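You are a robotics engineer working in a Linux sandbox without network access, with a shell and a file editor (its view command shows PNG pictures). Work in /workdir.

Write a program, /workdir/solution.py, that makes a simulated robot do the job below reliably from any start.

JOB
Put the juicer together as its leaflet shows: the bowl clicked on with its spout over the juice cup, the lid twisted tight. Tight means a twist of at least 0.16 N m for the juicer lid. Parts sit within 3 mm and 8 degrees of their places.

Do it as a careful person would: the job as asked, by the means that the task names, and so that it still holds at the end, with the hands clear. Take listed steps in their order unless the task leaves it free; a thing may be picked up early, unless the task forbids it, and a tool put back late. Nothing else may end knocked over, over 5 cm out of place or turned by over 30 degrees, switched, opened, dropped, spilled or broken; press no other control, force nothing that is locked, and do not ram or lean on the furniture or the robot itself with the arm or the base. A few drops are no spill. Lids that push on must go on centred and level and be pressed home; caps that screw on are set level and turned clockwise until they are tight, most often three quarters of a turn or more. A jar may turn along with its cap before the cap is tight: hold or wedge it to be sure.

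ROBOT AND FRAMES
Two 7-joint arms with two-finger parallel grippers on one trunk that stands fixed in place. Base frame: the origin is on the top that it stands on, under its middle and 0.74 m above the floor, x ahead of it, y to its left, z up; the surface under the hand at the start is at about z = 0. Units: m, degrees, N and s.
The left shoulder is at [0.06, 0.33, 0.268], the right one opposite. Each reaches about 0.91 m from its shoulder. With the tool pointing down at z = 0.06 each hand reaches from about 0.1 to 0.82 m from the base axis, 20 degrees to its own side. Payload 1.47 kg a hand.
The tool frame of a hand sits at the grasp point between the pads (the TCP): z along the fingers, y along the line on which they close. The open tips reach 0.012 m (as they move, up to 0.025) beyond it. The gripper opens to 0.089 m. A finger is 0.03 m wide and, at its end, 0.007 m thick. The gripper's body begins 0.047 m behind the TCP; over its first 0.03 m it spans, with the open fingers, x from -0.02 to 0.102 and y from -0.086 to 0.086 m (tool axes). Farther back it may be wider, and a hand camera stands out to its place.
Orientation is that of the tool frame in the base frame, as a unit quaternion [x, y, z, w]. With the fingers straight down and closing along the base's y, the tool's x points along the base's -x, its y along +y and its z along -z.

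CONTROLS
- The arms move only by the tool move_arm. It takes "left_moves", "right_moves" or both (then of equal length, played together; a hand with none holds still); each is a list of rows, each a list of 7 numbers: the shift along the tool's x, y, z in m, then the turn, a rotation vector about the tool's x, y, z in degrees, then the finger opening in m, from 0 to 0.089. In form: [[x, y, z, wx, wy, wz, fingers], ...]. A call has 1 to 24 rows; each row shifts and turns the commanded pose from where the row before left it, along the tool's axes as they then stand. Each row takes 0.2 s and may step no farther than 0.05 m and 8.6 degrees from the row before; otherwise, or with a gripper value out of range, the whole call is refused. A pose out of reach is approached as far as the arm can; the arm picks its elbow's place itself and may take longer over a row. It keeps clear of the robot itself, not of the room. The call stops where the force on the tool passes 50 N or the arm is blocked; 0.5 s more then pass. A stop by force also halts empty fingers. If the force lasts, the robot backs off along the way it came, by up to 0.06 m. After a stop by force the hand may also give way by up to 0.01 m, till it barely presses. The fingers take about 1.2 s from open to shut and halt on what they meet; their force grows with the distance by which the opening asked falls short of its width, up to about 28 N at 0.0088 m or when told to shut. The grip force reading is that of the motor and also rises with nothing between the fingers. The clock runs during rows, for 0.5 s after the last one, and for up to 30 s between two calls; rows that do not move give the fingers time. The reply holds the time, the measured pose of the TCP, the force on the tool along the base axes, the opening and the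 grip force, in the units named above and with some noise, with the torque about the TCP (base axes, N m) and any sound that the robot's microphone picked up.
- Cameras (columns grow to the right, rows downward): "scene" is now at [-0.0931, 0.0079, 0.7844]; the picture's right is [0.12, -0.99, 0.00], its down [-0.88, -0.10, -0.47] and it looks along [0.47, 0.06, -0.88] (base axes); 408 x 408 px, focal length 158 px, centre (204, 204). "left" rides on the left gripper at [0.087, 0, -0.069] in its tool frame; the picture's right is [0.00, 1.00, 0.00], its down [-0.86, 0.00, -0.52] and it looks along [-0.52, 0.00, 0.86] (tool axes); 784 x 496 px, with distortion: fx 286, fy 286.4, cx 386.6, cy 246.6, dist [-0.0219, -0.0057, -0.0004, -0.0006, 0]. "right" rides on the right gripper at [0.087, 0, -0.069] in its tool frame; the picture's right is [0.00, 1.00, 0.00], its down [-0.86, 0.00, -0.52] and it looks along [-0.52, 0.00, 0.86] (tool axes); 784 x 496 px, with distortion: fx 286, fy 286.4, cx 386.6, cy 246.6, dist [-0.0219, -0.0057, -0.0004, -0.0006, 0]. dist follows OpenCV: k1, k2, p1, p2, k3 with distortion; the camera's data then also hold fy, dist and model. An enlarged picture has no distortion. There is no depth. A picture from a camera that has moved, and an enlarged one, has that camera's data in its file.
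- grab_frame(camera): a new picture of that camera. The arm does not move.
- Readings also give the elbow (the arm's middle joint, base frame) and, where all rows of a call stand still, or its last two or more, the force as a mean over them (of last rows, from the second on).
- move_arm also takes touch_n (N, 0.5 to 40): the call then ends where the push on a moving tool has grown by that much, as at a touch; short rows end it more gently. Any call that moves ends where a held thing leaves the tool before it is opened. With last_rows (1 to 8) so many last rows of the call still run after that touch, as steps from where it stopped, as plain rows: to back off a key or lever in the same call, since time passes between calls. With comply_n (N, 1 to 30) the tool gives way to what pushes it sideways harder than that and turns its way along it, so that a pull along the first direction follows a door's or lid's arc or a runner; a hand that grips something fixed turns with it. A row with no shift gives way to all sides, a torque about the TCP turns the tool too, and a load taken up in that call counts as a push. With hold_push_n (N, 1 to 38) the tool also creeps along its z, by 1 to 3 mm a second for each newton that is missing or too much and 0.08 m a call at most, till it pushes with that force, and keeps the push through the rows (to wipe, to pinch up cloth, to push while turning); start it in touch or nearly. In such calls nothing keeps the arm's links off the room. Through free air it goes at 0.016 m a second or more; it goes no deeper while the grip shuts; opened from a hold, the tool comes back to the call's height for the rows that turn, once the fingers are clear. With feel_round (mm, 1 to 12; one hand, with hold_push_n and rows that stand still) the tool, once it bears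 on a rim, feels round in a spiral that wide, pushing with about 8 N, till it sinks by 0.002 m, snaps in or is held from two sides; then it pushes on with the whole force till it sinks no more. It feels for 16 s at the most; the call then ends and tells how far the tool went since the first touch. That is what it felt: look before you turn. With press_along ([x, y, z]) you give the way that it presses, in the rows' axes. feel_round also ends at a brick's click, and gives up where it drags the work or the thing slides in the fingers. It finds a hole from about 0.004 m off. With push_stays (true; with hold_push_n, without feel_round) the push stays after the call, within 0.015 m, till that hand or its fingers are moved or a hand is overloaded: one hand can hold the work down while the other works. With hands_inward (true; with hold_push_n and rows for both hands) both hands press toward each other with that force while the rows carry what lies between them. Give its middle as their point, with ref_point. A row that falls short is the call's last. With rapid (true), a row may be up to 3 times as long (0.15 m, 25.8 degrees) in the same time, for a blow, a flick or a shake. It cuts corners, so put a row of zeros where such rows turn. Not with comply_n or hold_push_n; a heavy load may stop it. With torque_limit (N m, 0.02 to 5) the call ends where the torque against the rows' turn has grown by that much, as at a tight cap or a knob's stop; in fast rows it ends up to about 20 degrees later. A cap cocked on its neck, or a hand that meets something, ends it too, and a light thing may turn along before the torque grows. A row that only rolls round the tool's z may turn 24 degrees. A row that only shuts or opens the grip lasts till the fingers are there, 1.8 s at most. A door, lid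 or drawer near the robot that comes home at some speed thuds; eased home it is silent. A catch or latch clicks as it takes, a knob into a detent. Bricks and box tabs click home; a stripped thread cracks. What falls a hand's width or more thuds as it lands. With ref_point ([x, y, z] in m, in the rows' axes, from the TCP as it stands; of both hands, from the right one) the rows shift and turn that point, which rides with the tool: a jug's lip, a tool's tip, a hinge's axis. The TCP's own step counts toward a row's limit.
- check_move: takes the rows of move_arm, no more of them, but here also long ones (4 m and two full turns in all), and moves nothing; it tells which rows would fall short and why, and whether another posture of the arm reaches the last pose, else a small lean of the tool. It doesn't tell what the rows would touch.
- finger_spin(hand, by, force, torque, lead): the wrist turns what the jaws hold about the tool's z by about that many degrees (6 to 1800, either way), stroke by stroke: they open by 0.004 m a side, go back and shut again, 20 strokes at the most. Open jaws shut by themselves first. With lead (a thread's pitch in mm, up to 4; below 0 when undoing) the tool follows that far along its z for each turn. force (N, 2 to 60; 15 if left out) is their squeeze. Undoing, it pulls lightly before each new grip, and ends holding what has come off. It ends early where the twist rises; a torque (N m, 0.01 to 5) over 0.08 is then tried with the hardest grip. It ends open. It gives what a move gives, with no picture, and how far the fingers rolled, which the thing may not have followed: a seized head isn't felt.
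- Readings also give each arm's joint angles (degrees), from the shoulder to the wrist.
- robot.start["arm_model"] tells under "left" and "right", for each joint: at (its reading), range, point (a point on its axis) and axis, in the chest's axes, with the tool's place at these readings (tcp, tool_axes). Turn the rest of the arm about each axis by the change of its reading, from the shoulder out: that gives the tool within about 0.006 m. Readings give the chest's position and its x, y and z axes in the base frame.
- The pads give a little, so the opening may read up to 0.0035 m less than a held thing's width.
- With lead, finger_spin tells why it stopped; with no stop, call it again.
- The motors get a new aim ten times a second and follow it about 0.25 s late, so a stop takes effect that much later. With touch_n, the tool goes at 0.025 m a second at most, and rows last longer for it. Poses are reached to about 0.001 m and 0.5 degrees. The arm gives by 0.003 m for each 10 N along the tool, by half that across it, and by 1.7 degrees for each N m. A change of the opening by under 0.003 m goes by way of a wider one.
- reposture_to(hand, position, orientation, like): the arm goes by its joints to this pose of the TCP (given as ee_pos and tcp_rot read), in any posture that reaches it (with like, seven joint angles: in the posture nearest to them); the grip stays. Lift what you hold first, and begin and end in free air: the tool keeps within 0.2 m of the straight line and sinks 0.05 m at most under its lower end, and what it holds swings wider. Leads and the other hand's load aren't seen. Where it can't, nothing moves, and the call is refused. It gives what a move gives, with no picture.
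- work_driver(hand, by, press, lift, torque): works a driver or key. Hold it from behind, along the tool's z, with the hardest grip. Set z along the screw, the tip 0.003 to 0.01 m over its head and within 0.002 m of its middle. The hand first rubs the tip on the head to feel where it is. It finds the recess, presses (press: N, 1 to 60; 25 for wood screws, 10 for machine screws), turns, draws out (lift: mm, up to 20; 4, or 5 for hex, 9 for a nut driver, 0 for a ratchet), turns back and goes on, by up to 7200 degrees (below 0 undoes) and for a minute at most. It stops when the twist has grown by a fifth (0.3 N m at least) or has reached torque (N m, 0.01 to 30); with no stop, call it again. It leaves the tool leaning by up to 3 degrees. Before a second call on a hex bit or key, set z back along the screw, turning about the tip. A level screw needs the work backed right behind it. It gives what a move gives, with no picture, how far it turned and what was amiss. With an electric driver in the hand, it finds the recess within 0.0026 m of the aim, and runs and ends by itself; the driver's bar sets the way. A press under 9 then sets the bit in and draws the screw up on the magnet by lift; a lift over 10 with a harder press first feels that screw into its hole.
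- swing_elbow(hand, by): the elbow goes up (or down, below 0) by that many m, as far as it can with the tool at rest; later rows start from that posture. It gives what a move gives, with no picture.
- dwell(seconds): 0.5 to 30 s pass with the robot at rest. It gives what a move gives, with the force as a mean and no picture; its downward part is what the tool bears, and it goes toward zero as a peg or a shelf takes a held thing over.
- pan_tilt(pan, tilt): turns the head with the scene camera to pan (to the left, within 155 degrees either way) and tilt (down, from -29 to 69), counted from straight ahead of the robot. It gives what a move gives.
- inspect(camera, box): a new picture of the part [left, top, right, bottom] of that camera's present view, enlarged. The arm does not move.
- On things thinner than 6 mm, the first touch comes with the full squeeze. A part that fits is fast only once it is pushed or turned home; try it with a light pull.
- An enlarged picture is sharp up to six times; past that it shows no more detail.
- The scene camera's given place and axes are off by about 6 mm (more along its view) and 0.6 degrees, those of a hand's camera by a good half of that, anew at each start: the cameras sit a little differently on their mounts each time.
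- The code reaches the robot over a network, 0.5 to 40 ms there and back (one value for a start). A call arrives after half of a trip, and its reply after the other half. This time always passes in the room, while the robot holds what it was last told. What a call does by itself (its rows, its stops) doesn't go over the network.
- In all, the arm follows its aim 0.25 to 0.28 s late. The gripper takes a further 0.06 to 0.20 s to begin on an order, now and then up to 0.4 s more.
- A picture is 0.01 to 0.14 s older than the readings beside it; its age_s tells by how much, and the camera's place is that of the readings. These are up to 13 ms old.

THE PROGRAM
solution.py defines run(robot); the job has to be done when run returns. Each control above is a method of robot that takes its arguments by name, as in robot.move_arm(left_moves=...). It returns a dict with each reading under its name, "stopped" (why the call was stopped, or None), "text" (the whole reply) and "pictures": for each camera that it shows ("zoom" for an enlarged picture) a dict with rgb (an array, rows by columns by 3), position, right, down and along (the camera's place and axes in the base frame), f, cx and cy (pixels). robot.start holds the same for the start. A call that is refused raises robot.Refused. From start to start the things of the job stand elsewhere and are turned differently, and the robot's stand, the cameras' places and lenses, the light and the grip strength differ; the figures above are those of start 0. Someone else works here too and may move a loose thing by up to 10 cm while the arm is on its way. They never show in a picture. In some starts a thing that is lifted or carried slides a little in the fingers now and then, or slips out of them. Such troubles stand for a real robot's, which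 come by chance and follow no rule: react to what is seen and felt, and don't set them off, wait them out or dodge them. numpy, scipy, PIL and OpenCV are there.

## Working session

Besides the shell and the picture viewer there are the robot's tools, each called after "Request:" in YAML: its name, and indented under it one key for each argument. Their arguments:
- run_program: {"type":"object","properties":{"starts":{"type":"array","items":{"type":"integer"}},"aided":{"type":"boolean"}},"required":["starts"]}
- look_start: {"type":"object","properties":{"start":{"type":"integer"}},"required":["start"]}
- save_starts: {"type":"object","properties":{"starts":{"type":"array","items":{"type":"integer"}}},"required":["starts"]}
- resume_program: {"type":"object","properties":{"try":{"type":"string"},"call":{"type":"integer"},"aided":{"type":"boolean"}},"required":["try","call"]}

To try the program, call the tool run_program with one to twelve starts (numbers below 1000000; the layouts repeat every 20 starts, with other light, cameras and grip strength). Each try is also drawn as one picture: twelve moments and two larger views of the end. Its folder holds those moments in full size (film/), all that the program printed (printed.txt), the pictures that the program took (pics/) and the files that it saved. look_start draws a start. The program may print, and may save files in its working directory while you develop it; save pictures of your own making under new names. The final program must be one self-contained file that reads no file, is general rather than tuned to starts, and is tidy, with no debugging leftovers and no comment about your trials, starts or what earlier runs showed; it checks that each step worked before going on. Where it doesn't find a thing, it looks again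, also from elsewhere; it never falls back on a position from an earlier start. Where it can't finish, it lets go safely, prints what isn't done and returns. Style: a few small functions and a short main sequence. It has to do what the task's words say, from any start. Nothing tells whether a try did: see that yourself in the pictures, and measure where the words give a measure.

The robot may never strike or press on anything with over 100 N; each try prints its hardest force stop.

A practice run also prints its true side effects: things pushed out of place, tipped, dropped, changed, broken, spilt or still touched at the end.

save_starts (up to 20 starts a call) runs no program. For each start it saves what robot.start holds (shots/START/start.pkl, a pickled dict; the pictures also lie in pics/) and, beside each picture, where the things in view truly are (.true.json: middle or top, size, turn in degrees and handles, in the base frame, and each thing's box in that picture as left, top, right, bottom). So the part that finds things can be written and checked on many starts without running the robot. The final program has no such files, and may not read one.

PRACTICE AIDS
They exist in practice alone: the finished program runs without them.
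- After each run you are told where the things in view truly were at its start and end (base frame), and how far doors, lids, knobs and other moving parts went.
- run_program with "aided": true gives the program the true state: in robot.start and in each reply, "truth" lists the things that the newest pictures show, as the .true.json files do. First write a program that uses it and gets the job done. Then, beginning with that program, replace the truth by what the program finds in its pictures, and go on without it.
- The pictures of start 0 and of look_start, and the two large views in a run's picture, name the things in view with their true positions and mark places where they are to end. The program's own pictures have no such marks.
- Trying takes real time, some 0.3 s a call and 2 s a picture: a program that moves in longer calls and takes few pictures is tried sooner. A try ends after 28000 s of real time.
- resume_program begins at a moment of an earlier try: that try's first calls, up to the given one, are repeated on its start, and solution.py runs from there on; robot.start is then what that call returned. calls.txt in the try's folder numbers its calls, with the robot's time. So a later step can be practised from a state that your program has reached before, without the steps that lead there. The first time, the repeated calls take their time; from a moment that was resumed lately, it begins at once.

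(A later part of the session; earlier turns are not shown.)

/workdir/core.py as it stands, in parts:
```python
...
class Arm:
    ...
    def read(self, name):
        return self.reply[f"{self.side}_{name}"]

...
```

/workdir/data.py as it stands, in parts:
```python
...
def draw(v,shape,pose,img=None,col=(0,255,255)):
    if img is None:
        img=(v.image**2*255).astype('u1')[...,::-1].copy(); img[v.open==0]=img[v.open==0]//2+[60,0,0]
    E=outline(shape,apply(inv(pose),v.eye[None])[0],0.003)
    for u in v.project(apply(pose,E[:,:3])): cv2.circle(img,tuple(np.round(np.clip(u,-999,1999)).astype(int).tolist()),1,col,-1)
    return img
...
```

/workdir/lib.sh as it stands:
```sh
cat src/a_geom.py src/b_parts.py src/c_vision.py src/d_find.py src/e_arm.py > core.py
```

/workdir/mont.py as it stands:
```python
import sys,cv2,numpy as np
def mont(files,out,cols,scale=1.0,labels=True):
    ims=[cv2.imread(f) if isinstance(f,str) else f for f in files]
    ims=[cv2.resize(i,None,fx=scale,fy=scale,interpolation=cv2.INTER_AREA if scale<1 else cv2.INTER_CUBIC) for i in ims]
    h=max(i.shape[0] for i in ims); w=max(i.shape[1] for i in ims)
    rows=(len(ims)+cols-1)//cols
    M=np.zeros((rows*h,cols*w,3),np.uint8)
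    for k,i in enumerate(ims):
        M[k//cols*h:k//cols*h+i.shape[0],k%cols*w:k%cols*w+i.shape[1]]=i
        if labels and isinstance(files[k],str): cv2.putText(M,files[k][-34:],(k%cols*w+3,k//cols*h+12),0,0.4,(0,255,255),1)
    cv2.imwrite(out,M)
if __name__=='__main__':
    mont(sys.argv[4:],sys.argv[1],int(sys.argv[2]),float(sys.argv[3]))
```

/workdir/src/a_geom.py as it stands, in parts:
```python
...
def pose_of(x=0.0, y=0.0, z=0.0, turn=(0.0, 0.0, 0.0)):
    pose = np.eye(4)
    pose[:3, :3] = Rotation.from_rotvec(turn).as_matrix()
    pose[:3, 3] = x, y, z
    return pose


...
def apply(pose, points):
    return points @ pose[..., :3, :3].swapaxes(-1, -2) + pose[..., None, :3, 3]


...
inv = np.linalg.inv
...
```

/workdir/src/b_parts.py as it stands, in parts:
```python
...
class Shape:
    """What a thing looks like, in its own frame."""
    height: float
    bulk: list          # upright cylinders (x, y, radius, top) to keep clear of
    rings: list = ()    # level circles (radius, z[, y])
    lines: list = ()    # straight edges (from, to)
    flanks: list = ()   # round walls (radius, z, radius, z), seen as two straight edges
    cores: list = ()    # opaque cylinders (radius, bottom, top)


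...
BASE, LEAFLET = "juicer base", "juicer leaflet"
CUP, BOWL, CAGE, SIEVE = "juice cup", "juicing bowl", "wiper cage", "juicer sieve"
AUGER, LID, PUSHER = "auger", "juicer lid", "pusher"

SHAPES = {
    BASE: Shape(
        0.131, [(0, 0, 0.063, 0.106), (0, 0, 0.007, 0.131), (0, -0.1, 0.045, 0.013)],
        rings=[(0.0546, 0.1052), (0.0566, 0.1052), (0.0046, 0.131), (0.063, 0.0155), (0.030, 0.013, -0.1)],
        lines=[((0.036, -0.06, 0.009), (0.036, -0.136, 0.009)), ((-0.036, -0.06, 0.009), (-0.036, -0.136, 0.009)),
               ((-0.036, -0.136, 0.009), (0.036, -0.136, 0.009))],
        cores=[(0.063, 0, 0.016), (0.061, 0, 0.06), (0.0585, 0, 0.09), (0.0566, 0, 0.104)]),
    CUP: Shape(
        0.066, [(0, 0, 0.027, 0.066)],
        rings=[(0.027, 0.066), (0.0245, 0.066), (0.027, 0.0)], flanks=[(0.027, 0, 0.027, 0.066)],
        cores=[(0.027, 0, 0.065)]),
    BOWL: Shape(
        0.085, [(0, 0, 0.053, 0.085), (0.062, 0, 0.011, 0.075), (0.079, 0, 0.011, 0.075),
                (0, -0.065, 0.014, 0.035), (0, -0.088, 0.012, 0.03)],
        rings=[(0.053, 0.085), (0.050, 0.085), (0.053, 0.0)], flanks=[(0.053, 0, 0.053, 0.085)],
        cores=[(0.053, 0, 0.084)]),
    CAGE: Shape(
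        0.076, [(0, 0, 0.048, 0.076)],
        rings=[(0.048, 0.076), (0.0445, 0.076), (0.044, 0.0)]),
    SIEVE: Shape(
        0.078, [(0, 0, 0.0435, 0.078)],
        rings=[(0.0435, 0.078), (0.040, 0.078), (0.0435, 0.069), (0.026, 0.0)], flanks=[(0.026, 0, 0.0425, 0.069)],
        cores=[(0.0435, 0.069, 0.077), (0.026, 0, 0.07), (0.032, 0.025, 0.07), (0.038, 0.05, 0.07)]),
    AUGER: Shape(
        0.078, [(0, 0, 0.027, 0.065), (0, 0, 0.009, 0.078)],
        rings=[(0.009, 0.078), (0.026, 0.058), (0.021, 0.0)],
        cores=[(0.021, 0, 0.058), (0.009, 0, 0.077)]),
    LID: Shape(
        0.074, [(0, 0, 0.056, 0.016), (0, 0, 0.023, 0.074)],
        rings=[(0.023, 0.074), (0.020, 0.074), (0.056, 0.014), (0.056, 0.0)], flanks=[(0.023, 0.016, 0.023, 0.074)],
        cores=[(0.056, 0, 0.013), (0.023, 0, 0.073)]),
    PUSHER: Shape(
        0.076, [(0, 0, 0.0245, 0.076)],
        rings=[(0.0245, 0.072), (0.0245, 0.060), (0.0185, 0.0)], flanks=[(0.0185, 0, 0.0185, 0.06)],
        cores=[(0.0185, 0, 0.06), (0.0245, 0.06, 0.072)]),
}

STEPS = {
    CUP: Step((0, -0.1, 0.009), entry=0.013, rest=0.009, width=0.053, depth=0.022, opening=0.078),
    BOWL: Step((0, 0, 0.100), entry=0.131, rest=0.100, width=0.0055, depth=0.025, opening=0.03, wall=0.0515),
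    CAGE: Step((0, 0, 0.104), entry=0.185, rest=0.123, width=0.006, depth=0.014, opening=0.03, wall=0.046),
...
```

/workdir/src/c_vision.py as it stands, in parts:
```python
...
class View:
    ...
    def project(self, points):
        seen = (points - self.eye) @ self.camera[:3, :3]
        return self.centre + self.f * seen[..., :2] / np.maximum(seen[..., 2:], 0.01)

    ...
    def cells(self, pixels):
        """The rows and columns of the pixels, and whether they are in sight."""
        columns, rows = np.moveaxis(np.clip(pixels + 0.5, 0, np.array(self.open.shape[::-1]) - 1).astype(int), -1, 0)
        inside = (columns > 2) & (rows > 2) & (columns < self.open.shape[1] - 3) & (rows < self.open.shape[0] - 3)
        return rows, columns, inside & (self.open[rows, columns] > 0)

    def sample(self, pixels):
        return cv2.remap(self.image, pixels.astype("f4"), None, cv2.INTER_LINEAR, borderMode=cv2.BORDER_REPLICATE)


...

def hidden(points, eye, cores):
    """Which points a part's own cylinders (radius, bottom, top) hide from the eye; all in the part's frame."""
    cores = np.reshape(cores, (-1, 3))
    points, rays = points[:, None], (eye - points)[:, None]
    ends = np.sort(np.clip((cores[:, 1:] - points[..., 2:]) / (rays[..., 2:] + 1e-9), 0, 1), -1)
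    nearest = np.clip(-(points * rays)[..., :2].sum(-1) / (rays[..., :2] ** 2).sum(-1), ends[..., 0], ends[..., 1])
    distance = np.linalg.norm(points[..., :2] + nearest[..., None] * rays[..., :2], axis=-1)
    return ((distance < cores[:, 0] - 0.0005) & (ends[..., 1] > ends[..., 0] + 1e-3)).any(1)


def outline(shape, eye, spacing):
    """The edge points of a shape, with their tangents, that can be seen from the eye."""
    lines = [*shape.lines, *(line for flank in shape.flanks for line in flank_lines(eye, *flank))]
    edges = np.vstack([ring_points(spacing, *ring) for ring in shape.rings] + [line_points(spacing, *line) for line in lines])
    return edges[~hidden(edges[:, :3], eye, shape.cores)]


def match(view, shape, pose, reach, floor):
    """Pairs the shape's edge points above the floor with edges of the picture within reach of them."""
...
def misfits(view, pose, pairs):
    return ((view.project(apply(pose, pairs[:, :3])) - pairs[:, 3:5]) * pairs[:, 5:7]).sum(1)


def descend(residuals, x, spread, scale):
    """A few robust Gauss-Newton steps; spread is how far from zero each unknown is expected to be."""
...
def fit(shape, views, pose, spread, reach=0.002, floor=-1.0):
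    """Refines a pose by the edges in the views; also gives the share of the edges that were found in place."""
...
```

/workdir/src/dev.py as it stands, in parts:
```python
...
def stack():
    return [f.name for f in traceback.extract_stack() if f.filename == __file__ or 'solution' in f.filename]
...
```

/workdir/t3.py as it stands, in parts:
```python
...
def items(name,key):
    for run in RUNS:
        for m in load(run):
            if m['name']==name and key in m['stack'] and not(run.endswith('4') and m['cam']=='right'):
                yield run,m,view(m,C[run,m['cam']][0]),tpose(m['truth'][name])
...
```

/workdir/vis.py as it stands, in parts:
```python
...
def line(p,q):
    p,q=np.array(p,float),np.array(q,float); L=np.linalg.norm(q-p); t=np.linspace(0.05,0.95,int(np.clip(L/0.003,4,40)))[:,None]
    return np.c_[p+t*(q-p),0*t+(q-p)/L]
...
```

View /workdir/v/a.png

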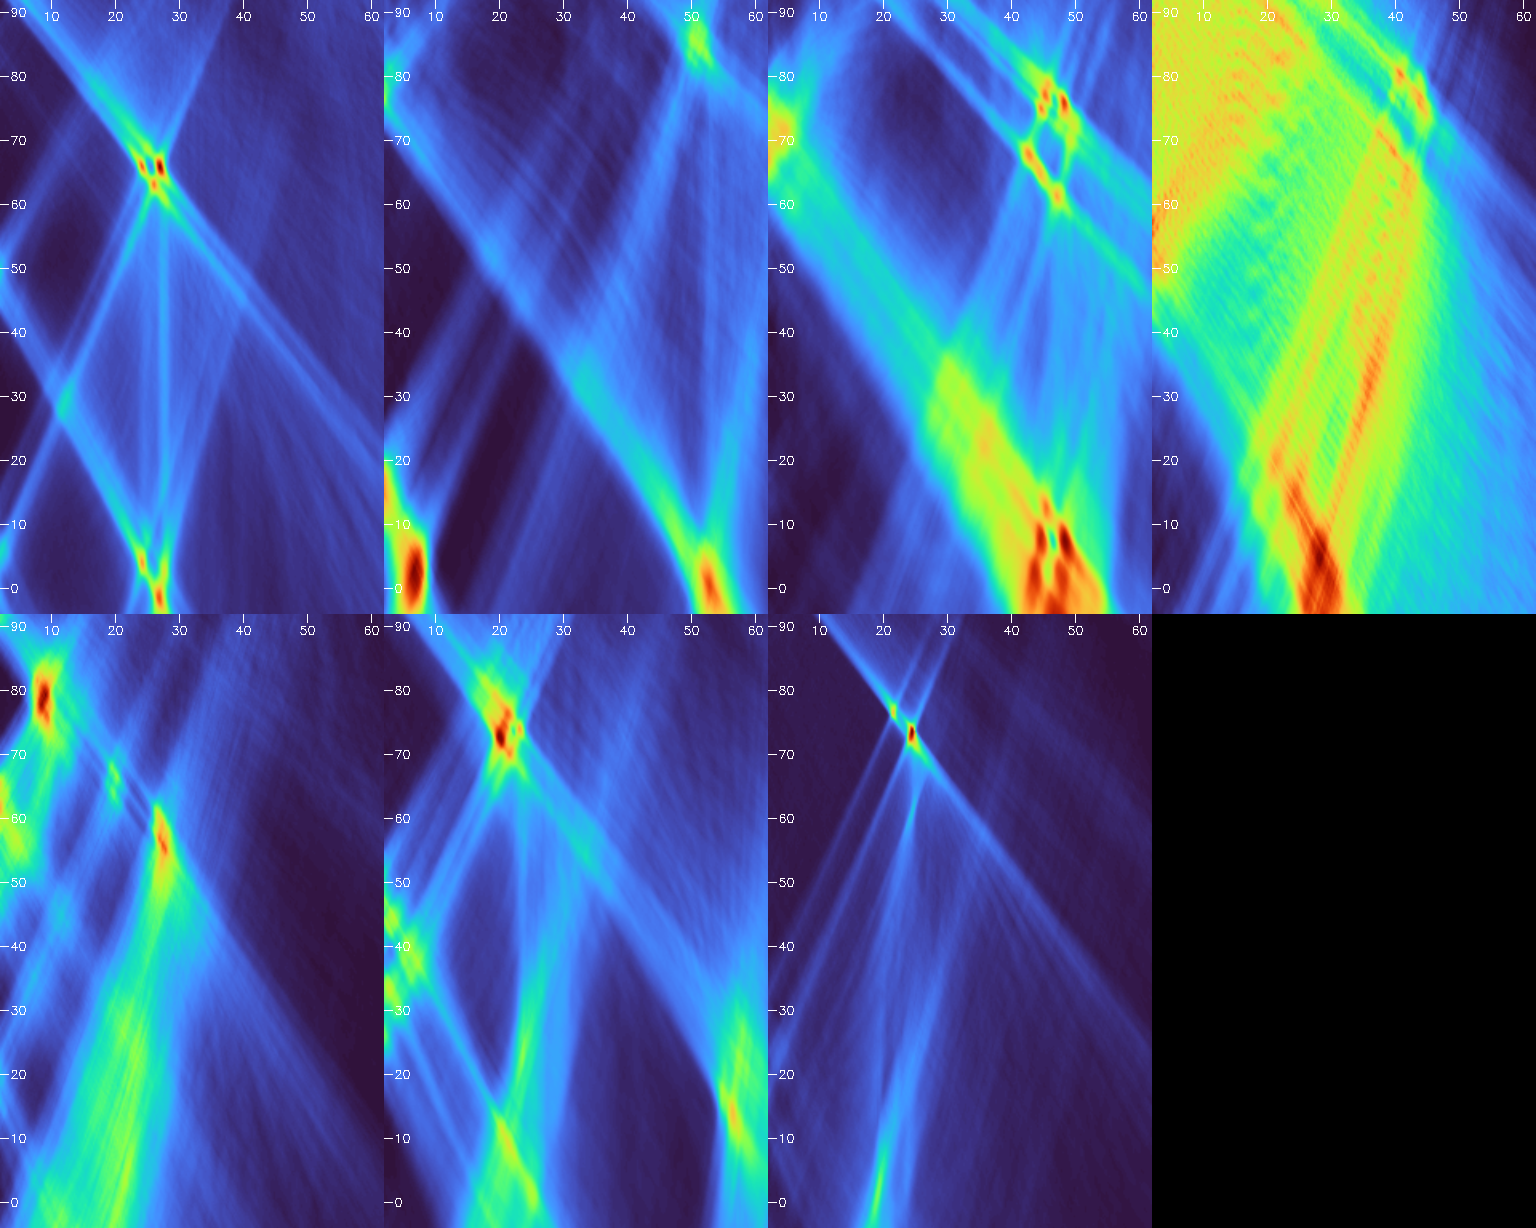

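```bash
cd /workdir && python3 - <<'E'
import re
s=open('src/c_vision.py').read()
a=s.index('def hidden'); b=s.index('def outline')
s=s[:a]+'''def hidden(points, eye, tubes):
    """Which points a part's own tubes hide from the eye; all in the part's frame."""
    outer, inner, *heights = np.reshape(tubes, (-1, 4)).T
    points, rays = points[:, None], (eye - points)[:, None]
    ends = np.sort([np.clip((z - points[..., 2]) / (rays[..., 2] + 1e-9), 0, 1) for z in heights], 0)
    nearest = np.clip(-(points * rays)[..., :2].sum(-1) / (rays[..., :2] ** 2).sum(-1), *ends)
    distances = np.linalg.norm(points[..., :2] + np.array([nearest, *ends])[..., None] * rays[..., :2], axis=-1)
    return ((distances[0] < outer - 0.0003) & (distances.max(0) > inner + 0.0003) & (ends[1] > ends[0] + 1e-3)).any(1)


'''+s[b:]
s=s.replace('shape.cores','shape.tubes')
open('src/c_vision.py','w').write(s)
s=open('src/b_parts.py').read()
s=s.replace("cores: list = ()    # opaque cylinders (radius, bottom, top)","tubes: list = ()    # opaque tubes (outer radius, inner radius, bottom, top)")
a=s.index('SHAPES = {'); b=s.index('STEPS = {')
s=s[:a]+'''SHAPES = {
    BASE: Shape(
        0.131, [(0, 0, 0.063, 0.106), (0, 0, 0.007, 0.131), (0, -0.1, 0.045, 0.013)],
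        rings=[(0.0546, 0.1052), (0.0566, 0.1052), (0.0046, 0.131), (0.063, 0.0155), (0.030, 0.013, -0.1)],
        lines=[((0.036, -0.06, 0.009), (0.036, -0.136, 0.009)), ((-0.036, -0.06, 0.009), (-0.036, -0.136, 0.009)),
               ((-0.036, -0.136, 0.009), (0.036, -0.136, 0.009))],
        tubes=[(0.063, 0, 0, 0.016), (0.061, 0, 0, 0.06), (0.0585, 0, 0, 0.09), (0.0566, 0, 0, 0.104)]),
    CUP: Shape(
        0.066, [(0, 0, 0.027, 0.066)],
        rings=[(0.027, 0.066), (0.024, 0.066), (0.027, 0.0)], flanks=[(0.027, 0, 0.027, 0.066)],
        tubes=[(0.027, 0, 0, 0.065)]),
    BOWL: Shape(
        0.085, [(0, 0, 0.053, 0.085), (0.062, 0, 0.011, 0.075), (0.079, 0, 0.011, 0.075),
                (0, -0.065, 0.014, 0.035), (0, -0.088, 0.012, 0.03)],
        rings=[(0.053, 0.085), (0.050, 0.085), (0.053, 0.0), (0.007, 0.003)], flanks=[(0.053, 0, 0.053, 0.085)],
        tubes=[(0.053, 0, 0, 0.002)]),
    CAGE: Shape(
        0.076, [(0, 0, 0.048, 0.076)],
        rings=[(0.048, 0.076), (0.0445, 0.076), (0.048, 0.066), (0.0445, 0.066),
               (0.048, 0.008), (0.0445, 0.008), (0.048, 0.0), (0.0445, 0.0)],
        tubes=[(0.048, 0.0445, 0.066, 0.076), (0.048, 0.0445, 0, 0.008)]),
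    SIEVE: Shape(
        0.078, [(0, 0, 0.0435, 0.078)],
        rings=[(0.0435, 0.078), (0.040, 0.078), (0.0435, 0.069), (0.040, 0.069), (0.029, 0.0), (0.029, 0.006), (0.026, 0.0)],
        flanks=[(0.028, 0.006, 0.0415, 0.069)],
        tubes=[(0.0435, 0.04, 0.069, 0.078), (0.029, 0.026, 0, 0.006), (0.031, 0.028, 0.006, 0.02), (0.034, 0.031, 0.02, 0.035), (0.038, 0.034, 0.035, 0.052), (0.041, 0.038, 0.052, 0.069)]),
    AUGER: Shape(
        0.078, [(0, 0, 0.027, 0.065), (0, 0, 0.009, 0.078)],
        rings=[(0.009, 0.078), (0.020, 0.064), (0.0265, 0.056), (0.020, 0.0)],
        tubes=[(0.020, 0, 0, 0.063), (0.0265, 0, 0.05, 0.056), (0.009, 0, 0, 0.077)]),
    LID: Shape(
        0.074, [(0, 0, 0.056, 0.016), (0, 0, 0.023, 0.074)],
        rings=[(0.023, 0.074), (0.020, 0.074), (0.056, 0.014), (0.056, 0.0)], flanks=[(0.023, 0.016, 0.023, 0.074)],
        tubes=[(0.056, 0, 0, 0.013), (0.023, 0, 0, 0.073)]),
    PUSHER: Shape(
        0.076, [(0, 0, 0.0245, 0.076)],
        rings=[(0.0245, 0.073), (0.0215, 0.076), (0.0245, 0.062), (0.0185, 0.0)], flanks=[(0.0185, 0, 0.0185, 0.06)],
        tubes=[(0.0185, 0, 0, 0.06), (0.0245, 0, 0.062, 0.073)]),
}

'''+s[b:]
open('src/b_parts.py','w').write(s)
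E
bash lib.sh
cat > t4.py <<'E'
from t3 import *
import sys, copy
from scipy.optimize import least_squares
def one(S,kind,i):
    return Shape(S.height,S.bulk,rings=[S.rings[i]] if kind==0 else [],flanks=[S.flanks[i]] if kind==1 else [],tubes=S.tubes)
out=[]
for name in sys.argv[1:]:
    S=SHAPES[name]; S.rings=list(S.rings); S.flanks=list(S.flanks)
    D=[(v,T,[.0005,.0005,.0002,.002,.002,1e-6],0.) for _,_,v,T in items(name,'locate')]
    n0=len(D); seen=set()
    for run,m,v,T in items(name,'in_hand'):
        if run not in seen and m['truth'][name]['tilt']<2: D.append((v,T,[.0007,.0007,.0007,.02,.02,1e-6],0)); seen.add(run)
    for it in range(3):
        P=[fit(S,[v],T,sp,0.0012) for v,T,sp,_ in D]
        for kind,L in((0,S.rings),(1,S.flanks)):
            for i in range(len(L)):
                try: M=[match(v,one(S,kind,i),p,0.001,-1) for (v,*_),(p,q) in zip(D,P)]
                except ValueError: continue
                def res(x):
                    r=[]
                    for (v,*_),(p,q),m in zip(D,P,M):
                        m=m.copy(); rad=np.hypot(m[:,0],m[:,1])[:,None]
                        if kind==0: m[:,:2]*=1+x[0]/rad; m[:,2]+=x[1]
                        else: t=(m[:,2:3]-L[i][1])/(L[i][3]-L[i][1]); m[:,:2]*=1+(x[0]*(1-t)+x[1]*t)/rad
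                        r.append(misfits(v,p,m))
                    return np.concatenate(r)
                x=descend(res,np.zeros(2),np.array([.001,.001]),0.0003); r=abs(res(x))
                L[i]=(L[i][0]+x[0],L[i][1]+x[1]) if kind==0 else (L[i][0]+x[0],L[i][1],L[i][2]+x[1],L[i][3])
                if it==2: print('  ',name,np.round(np.array(L[i])*1000,1),'n',len(r),'in %.2f'%np.mean(r<0.0004),'g %.3f'%np.median(np.vstack(M)[:,7]) if len(r) else 0)
    E=np.array([(p-T)[:3,3] for (p,q),(v,T,*_) in zip(P,D)])*1000
    print(name,'q',np.round([q for p,q in P],2),'err',E[:n0].std(0).round(2),E[n0:].mean(0).round(2),E[n0:].std(0).round(2))
    out+=[draw(D[k][0],S,P[k][0]) for k in (1,n0+1)]
mont(out,'v/a.png',2)
E
python3 t4.py "juice cup" "juicing bowl" "wiper cage"
```

```text
   juice cup [26.9 65.9] n 798 in 0.97 g 0.065
   juice cup [24. 66.] n 757 in 1.00 g 0.066
   juice cup [27.1  1.1] n 429 in 0.92 g 0.040
   juice cup [27.  0. 27. 66.] n 658 in 0.94 g 0.072
juice cup q [0.94 0.94 0.94 0.94 0.95 0.94 0.93 0.94 0.95 0.9  0.92 0.91 0.92 0.76 0.8  0.92 0.92] err [0.33 0.58 0.05] [-0.24 -0.4   0.02] [0.26 0.33 0.29]
   juicing bowl [52.8 85.1] n 1249 in 0.51 g 0.039
   juicing bowl [50.1 84.7] n 1212 in 0.55 g 0.039
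   juicing bowl [52.9  0.7] n 711 in 0.58 g 0.063
   juicing bowl [7.3 1.7] n 225 in 0.41 g 0.085
   juicing bowl [52.8  0.  52.7 85. ] n 746 in 0.68 g 0.058
juicing bowl q [0.48 0.58 0.57 0.57 0.61 0.6  0.66 0.78 0.57 0.52 0.81 0.5  0.87 0.65 0.42] err [0.49 0.38 0.07] [-0.04 -0.44 -0.11] [0.91 0.71 0.24]
   wiper cage [48.  76.2] n 1227 in 0.93 g 0.105
   wiper cage [44.4 75.2] n 1010 in 0.95 g 0.078
   wiper cage [48.  64.9] n 574 in 0.90 g 0.106
   wiper cage [44.5 64.7] n 658 in 0.92 g 0.187
   wiper cage [48.   7.9] n 1395 in 0.85 g 0.100
   wiper cage [44.5  8.1] n 1286 in 0.89 g 0.098
   wiper cage [48.   1.3] n 607 in 0.91 g 0.091
   wiper cage [44.5  0.7] n 811 in 0.80 g 0.098
wiper cage q [0.9  0.89 0.91 0.9  0.92 0.91 0.93 0.89 0.89 0.93 0.91 0.93 0.9  0.94 0.91 0.88] err [0.46 0.33 0.15] [-0.14 -0.15  0.08] [0.42 0.43 0.37]
```

View /workdir/v/a.png

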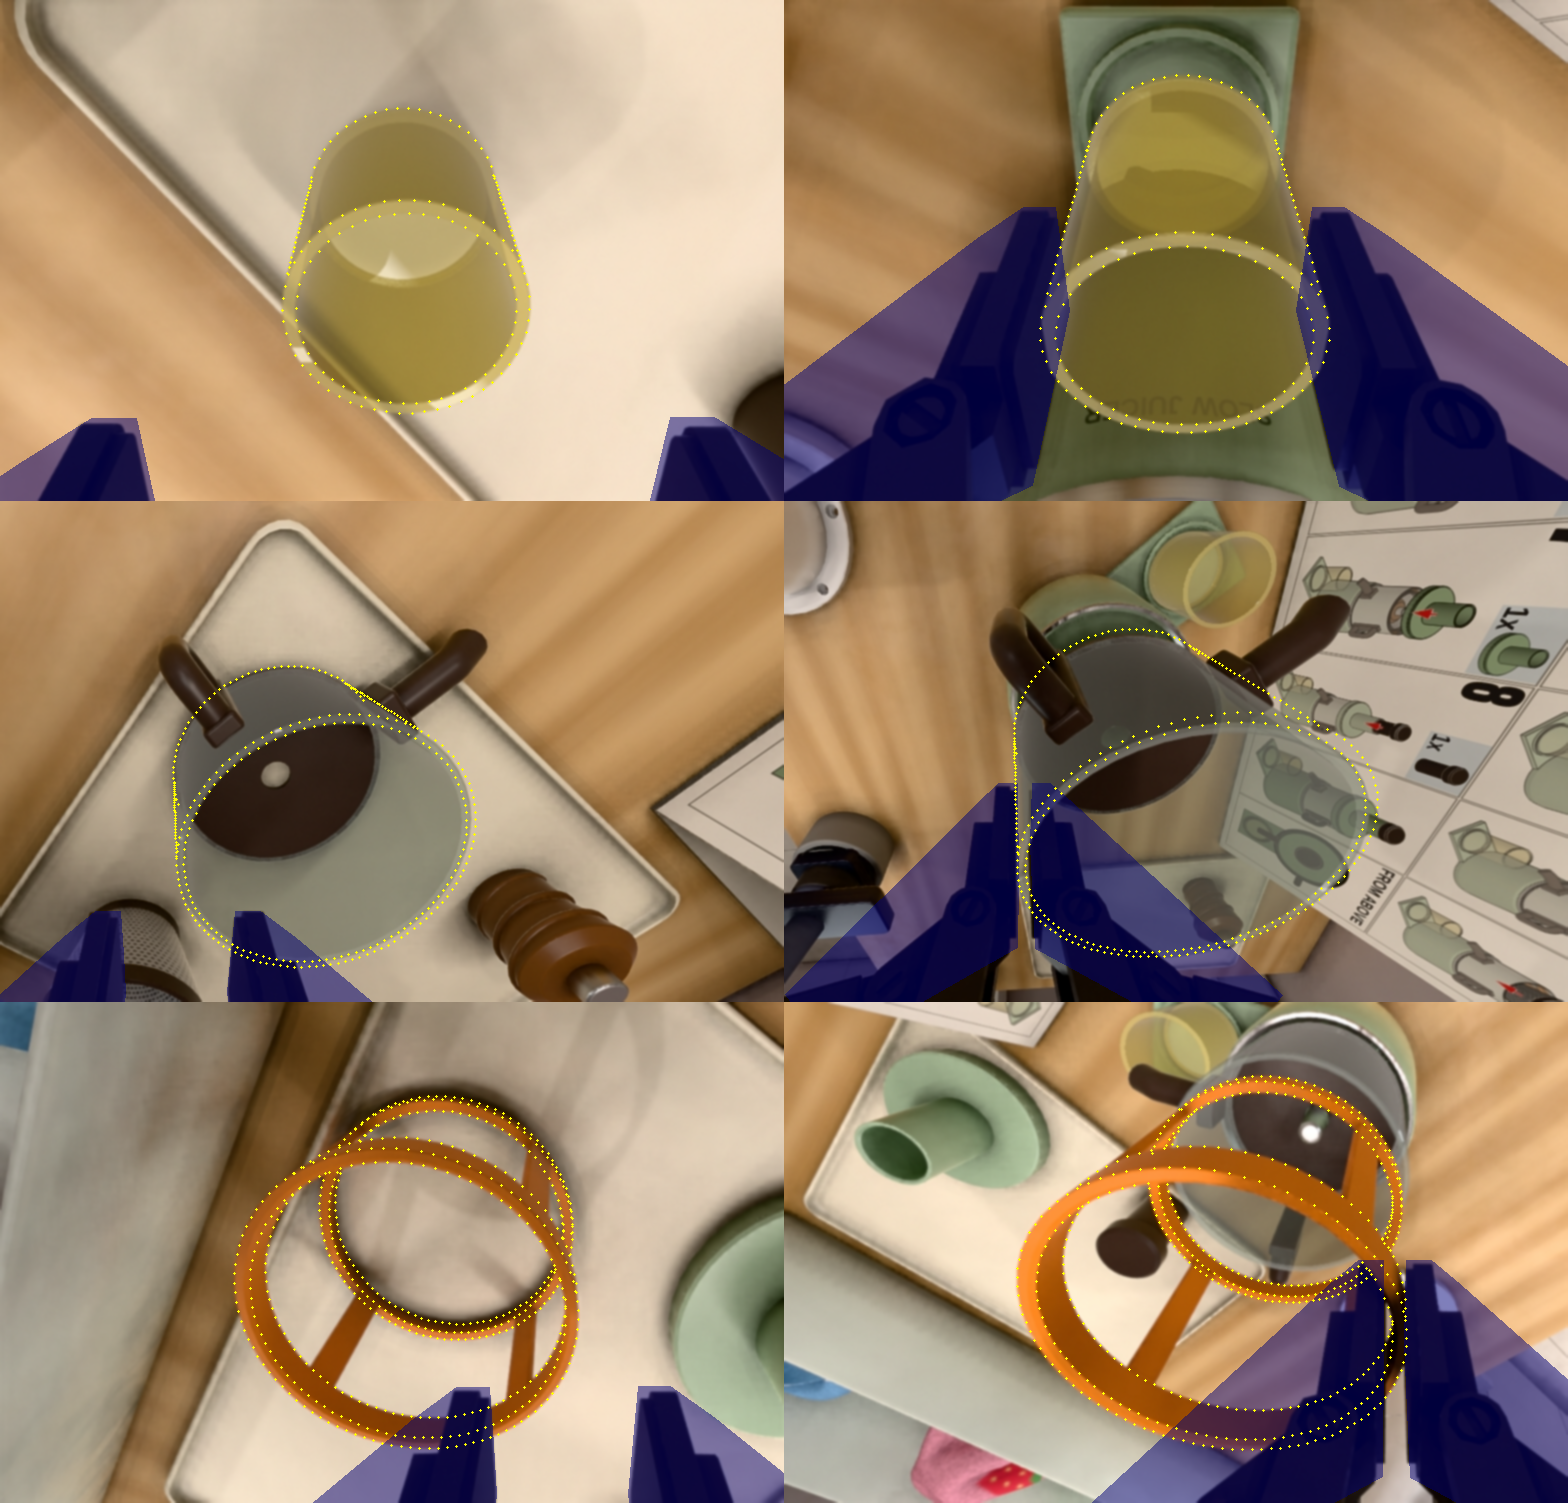

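```bash
cd /workdir && python3 - <<'E'
s=open('src/b_parts.py').read()
s=s.replace("rings=[(0.053, 0.085), (0.050, 0.085), (0.053, 0.0), (0.007, 0.003)], flanks=[(0.053, 0, 0.053, 0.085)],\n        tubes=[(0.053, 0, 0, 0.002)]","rings=[(0.052, 0.085), (0.050, 0.085), (0.052, 0.0), (0.050, 0.004), (0.0065, 0.004)], flanks=[(0.052, 0, 0.052, 0.085)],\n        tubes=[(0.052, 0.05, 0, 0.085), (0.052, 0.007, 0, 0.003)]")
s=s.replace("(0.048, 0.066), (0.0445, 0.066),","(0.048, 0.065), (0.0445, 0.065),").replace("(0.048, 0.0445, 0.066, 0.076)","(0.048, 0.0445, 0.065, 0.076)").replace("(0.048, 0.0), (0.0445, 0.0)]","(0.048, 0.001), (0.0445, 0.001)]")
open('src/b_parts.py','w').write(s)
E
bash lib.sh; sed -i 's/\[.0005,.0005,.0002,.002,.002,1e-6\]/[.001,.001,.0002,.002,.002,1e-6]/; s/T,sp,0.0012)/T,sp,0.0015)/' t4.py; python3 t4.py "juicing bowl" "juicer sieve" auger "juicer lid" pusher; python3 -c "
import cv2; i=cv2.imread('v/a.png'); cv2.imwrite('v/a.png',cv2.resize(i,None,fx=.8,fy=.8,interpolation=cv2.INTER_AREA))"
```

```text
   juicing bowl [51.9 84.5] n 853 in 0.61 g 0.047
   juicing bowl [49.9 85.3] n 1206 in 0.52 g 0.040
   juicing bowl [52.2  1.9] n 608 in 0.74 g 0.077
   juicing bowl [48.6  5.6] n 662 in 0.57 g 0.107
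   juicing bowl [7.2 3.1] n 112 in 0.66 g 0.136
   juicing bowl [52.2  0.  52.2 85. ] n 755 in 0.72 g 0.061
juicing bowl q [0.66 0.81 0.66 0.53 0.62 0.62 0.63 0.73 0.7  0.62 0.73 0.65 0.8  0.67 0.51] err [0.66 0.53 0.07] [-0.38 -0.16  0.23] [1.13 0.81 0.56]
   juicer sieve [43.5 78.4] n 1084 in 0.87 g 0.177
   juicer sieve [40.1 77.6] n 907 in 0.81 g 0.092
   juicer sieve [43.4 69. ] n 513 in 0.92 g 0.175
   juicer sieve [40.1 68.9] n 557 in 0.81 g 0.160
   juicer sieve [30.  0.] n 267 in 0.90 g 0.079
   juicer sieve [29.  6.] n 0 in nan 0
   juicer sieve [25.7  0.6] n 342 in 0.81 g 0.115
   juicer sieve [28.   6.  41.5 69. ] n 0 in nan 0
juicer sieve q [0.9  0.93 0.92 0.78 0.94 0.91 0.61 0.82 0.91 0.89 0.91 0.91 0.93 0.92 0.69] err [0.56 0.83 0.18] [-0.36  0.26  0.33] [0.77 0.93 0.49]
   auger [ 8.8 77.8] n 231 in 0.60 g 0.156
   auger [19.8 64.6] n 413 in 0.80 g 0.043
   auger [27.  57.4] n 655 in 0.73 g 0.132
   auger [20.4 -0.2] n 305 in 0.67 g 0.085
auger q [0.79 0.81 0.83 0.72 0.83 0.81 0.56 0.65 0.68 0.67 0.64 0.61 0.69 0.74 0.72] err [0.35 0.93 0.03] [0.25 0.83 0.13] [0.51 0.92 0.13]
   juicer lid [23.  74.2] n 561 in 0.88 g 0.057
   juicer lid [19.9 73.1] n 526 in 0.93 g 0.113
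   juicer lid [56.1 14.5] n 1187 in 0.80 g 0.045
   juicer lid [55.8 -0.5] n 477 in 0.76 g 0.060
   juicer lid [23.3 16.  23.  74. ] n 402 in 0.91 g 0.067
juicer lid q [0.82 0.85 0.83 0.48 0.86 0.91 0.88 0.86 0.87 0.93 0.87 0.91 0.93 0.92] err [0.42 0.25 0.04] [-0.17 -0.38  0.17] [0.59 0.37 0.29]
   pusher [24.4 73.2] n 576 in 0.82 g 0.162
   pusher [21.5 76.1] n 538 in 0.95 g 0.074
   pusher [24.4 60.4] n 295 in 0.93 g 0.064
   pusher [19.2  2. ] n 275 in 0.89 g 0.097
   pusher [19.1  0.  19.  60. ] n 304 in 0.91 g 0.082
pusher q [0.88 0.9  0.9  0.87 0.89 0.85 0.9  0.84 0.86 0.82 0.86 0.84 0.87] err [0.23 0.1  0.02] [-0.26 -0.22  0.33] [0.17 0.21 0.09]
numpy/_core/fromnumeric.py:3860: RuntimeWarning: Mean of empty slice.
  return _methods._mean(a, axis=axis, dtype=dtype,
numpy/_core/_methods.py:144: RuntimeWarning: invalid value encountered in scalar divide
  ret = ret.dtype.type(ret / rcount)
```

View /workdir/v/a.png

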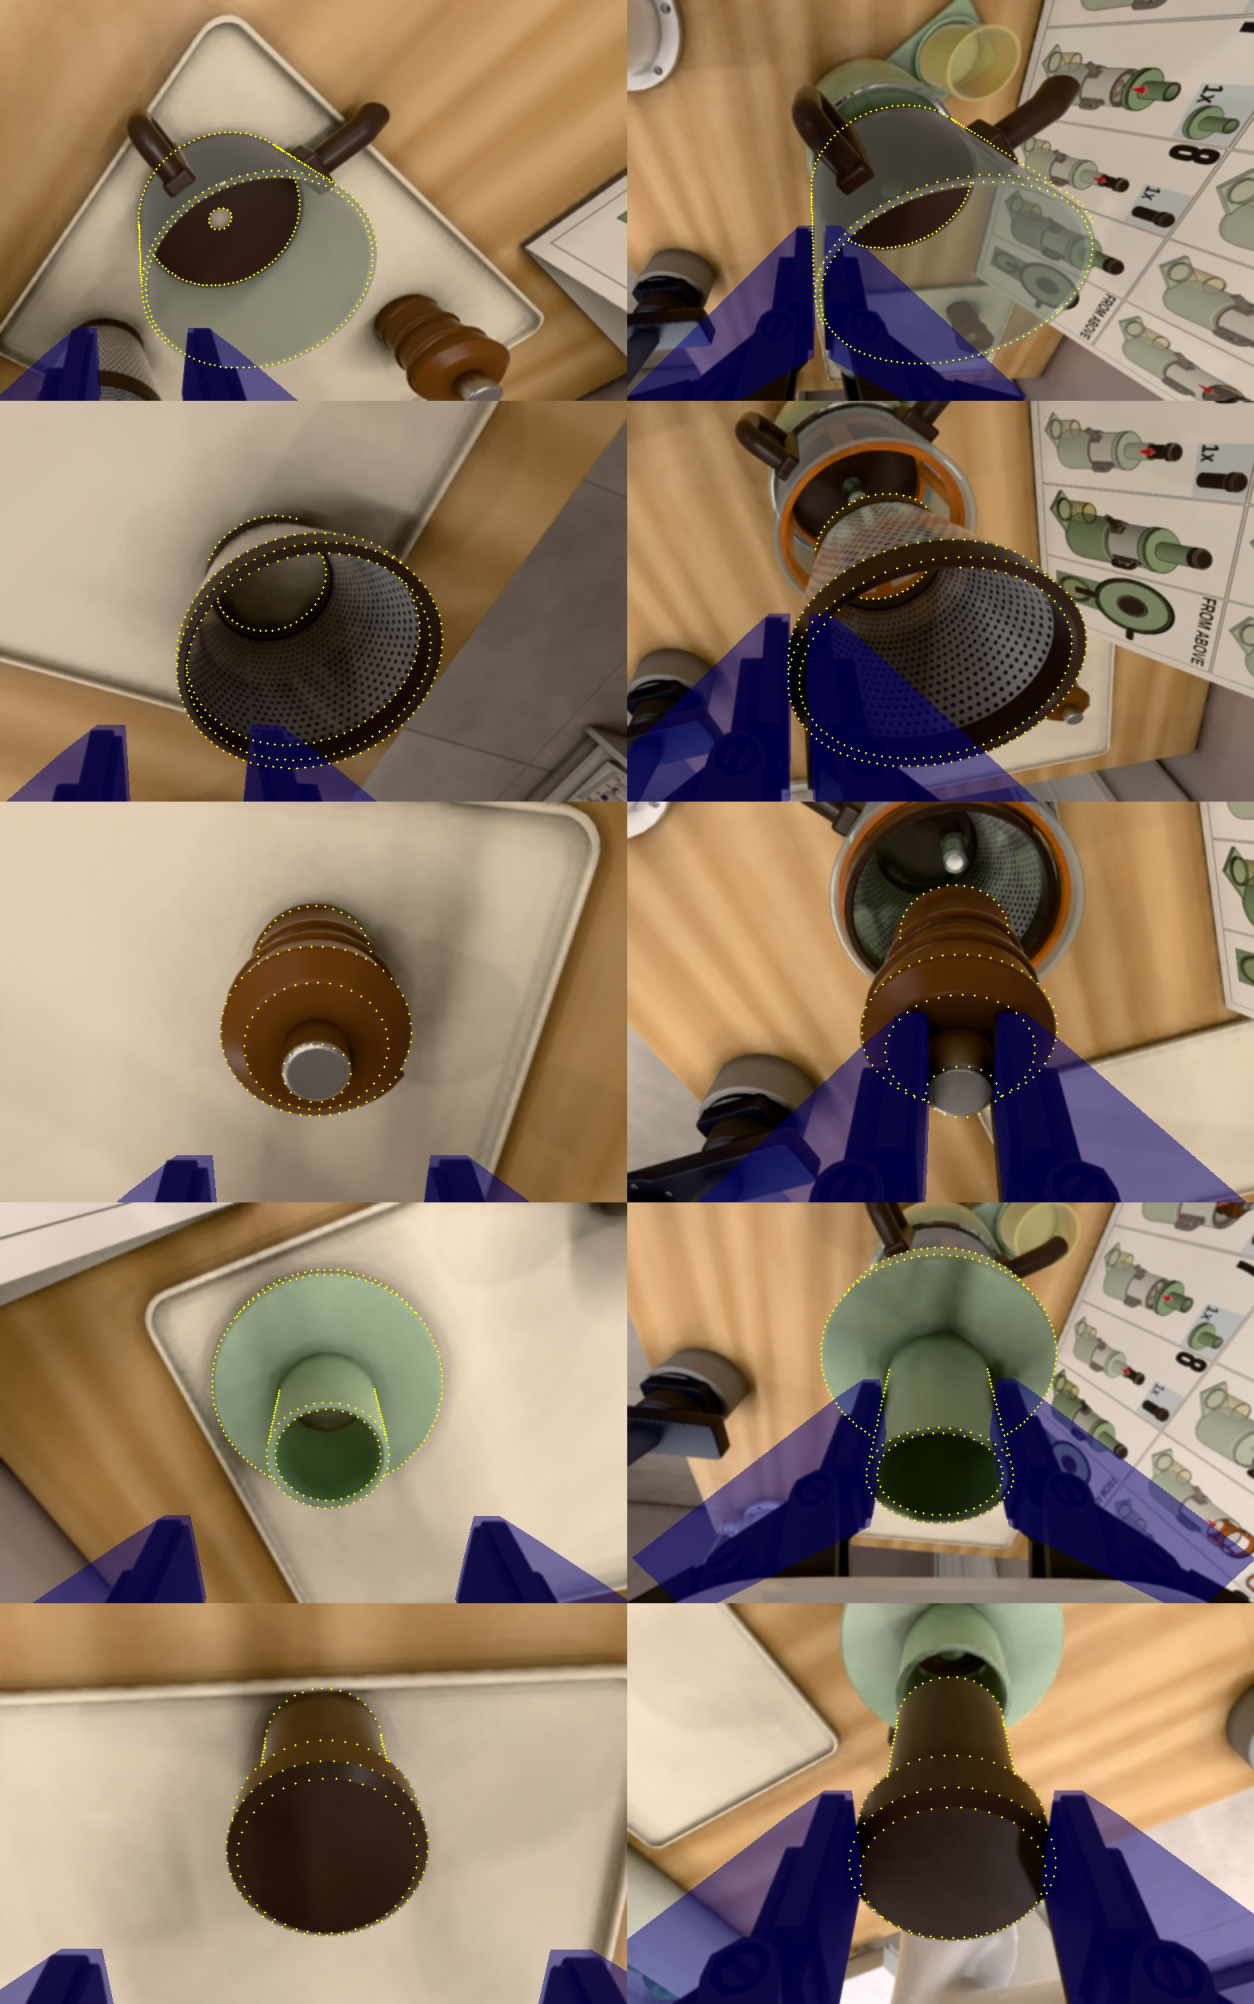

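```bash
cd /workdir && cat > t5.py <<'E'
from t3 import *
S=SHAPES[BOWL]
D=[]
seen=set()
for key in('locate','in_hand','verify'):
  for run,m,v,T in items(BOWL,key):
    if (run,key) in seen or m['truth'][BOWL]['tilt']>2: continue
    seen.add((run,key))
    best=max((fit(S,[v],T@pose_of(dx,dy),[.001,.001,.0003,.004,.004,1e-6],0.001) for dx in(-.002,0,.002) for dy in(-.002,0,.002)),key=lambda a:a[1])
    print(run[-7:],key,((inv(T)@best[0])[:3,3]*1000).round(1),'%.2f'%best[1])
    D.append((v,best[0]))
out=[]
A=np.arange(0.04,0.11,0.0002); Z=np.arange(0.09,-0.01,-0.0002); aa,zz=np.meshgrid(A,Z)
W=np.arange(0.02,-0.02,-0.0002); a2,ww=np.meshgrid(A,W)
for P in(np.stack([aa,0*aa,zz],-1),np.stack([0*aa,-aa,zz],-1),np.stack([a2,ww,0*ww+0.068],-1),np.stack([ww,-a2,0*ww+0.018],-1)):
    L=[]
    for v,T in D:
        uv=v.project(apply(T,P.reshape(-1,3))); ok=v.cells(uv)[2].reshape(P.shape[:2]); g=v.sample(uv.reshape(*P.shape[:2],2)).mean(-1); g[~ok]=np.nan; L.append(g)
    im=np.nan_to_num(np.nanpercentile(L,85,axis=0)); im=cv2.cvtColor((im**2*255).astype('u1'),cv2.COLOR_GRAY2BGR)
    for r in range(40,110,10): x=(r-40)*5; cv2.line(im,(x,0),(x,600),(0,160,255)); cv2.putText(im,str(r),(x+2,12),0,.4,(0,0,255))
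    for k in range(0,len(P),50): cv2.line(im,(0,k),(400,k),(0,160,255)); cv2.putText(im,str((90 if len(P)>300 else 20)-k//5),(320,k+12),0,.4,(0,0,255))
    out.append(im)
mont(out,'v/a.png',4)
E
python3 t5.py 2>/dev/null
```

```text
_start1 locate [-0.5 -0.1  0. ] 0.69
_start2 locate [ 0.3  0.4 -0.3] 0.71
_start3 locate [ 0.1 -1.4  0.2] 0.64
_start5 locate [ 1.6  1.4 -0. ] 0.55
_start6 locate [-0.1  1.5  0.1] 0.65
_start7 locate [-1.4  0.1  0. ] 0.64
_start8 locate [-1.1  1.3 -0.4] 0.57
_start9 locate [0.8 0.6 0. ] 0.68
_start1 in_hand [-1.8  0.4  0.1] 0.67
_start2 in_hand [0.  1.7 0. ] 0.69
_start3 in_hand [-1.2  1.6 -0. ] 0.73
_start5 in_hand [ 2.3  1.7 -0.1] 0.55
_start6 in_hand [-0.9  0.8 -0.1] 0.78
_start8 in_hand [-0.2  0.2  0.2] 0.57
_start9 in_hand [1.5 2.4 0. ] 0.62
_start1 verify [-1.6  1.3 -0.2] 0.58
_start2 verify [ 0.3  0.4 -0.3] 0.56
_start3 verify [-0.3 -0.2  0.1] 0.60
_start5 verify [2.  0.7 0.1] 0.66
_start6 verify [-1.8 -1.4  0. ] 0.58
_start8 verify [-0.1  0.8  0.1] 0.52
_start9 verify [-1.4  2.4 -0.1] 0.66
```

View /workdir/v/a.png

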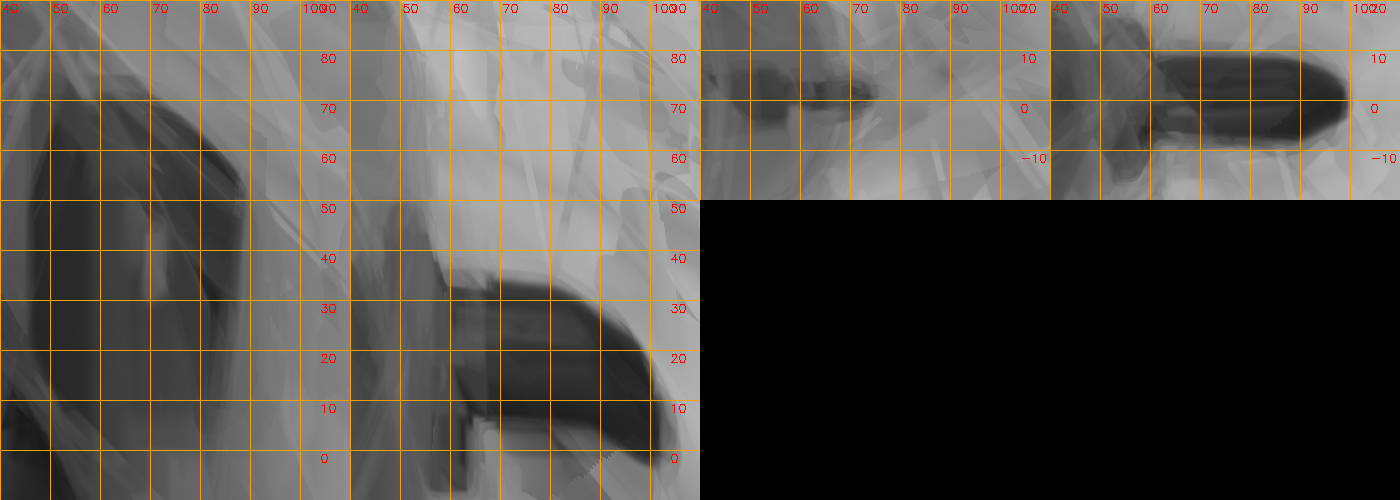

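```bash
cd /workdir && cat > t6.py <<'E'
from t3 import *
S=SHAPES[BOWL]; out=[]
for k,(run,m,v,T) in enumerate(items(BOWL,'locate')):
    p,q=max((fit(S,[v],T@pose_of(dx,dy),[.001,.001,.0003,.004,.004,1e-6],0.001) for dx in(-.002,0,.002) for dy in(-.002,0,.002)),key=lambda a:a[1])
    for z in(0.085,0.004):
        a,r=np.meshgrid(np.linspace(0,2*np.pi,1500),np.arange(0.058,0.044,-0.00015))
        uv=v.project(apply(p,np.stack([r*np.cos(a),r*np.sin(a),0*a+z],-1).reshape(-1,3))).reshape(*a.shape,2)
        im=(v.sample(uv)**2*255*1.4).clip(0,255).astype('u1')[...,::-1].copy(); im[40,::8]=(0,255,255); im[53,::8]=(0,255,255)
        out.append(im)
    if k==4: break
mont(out,'v/a.png',1)
E
python3 t6.py
```

```text
(no output)
```

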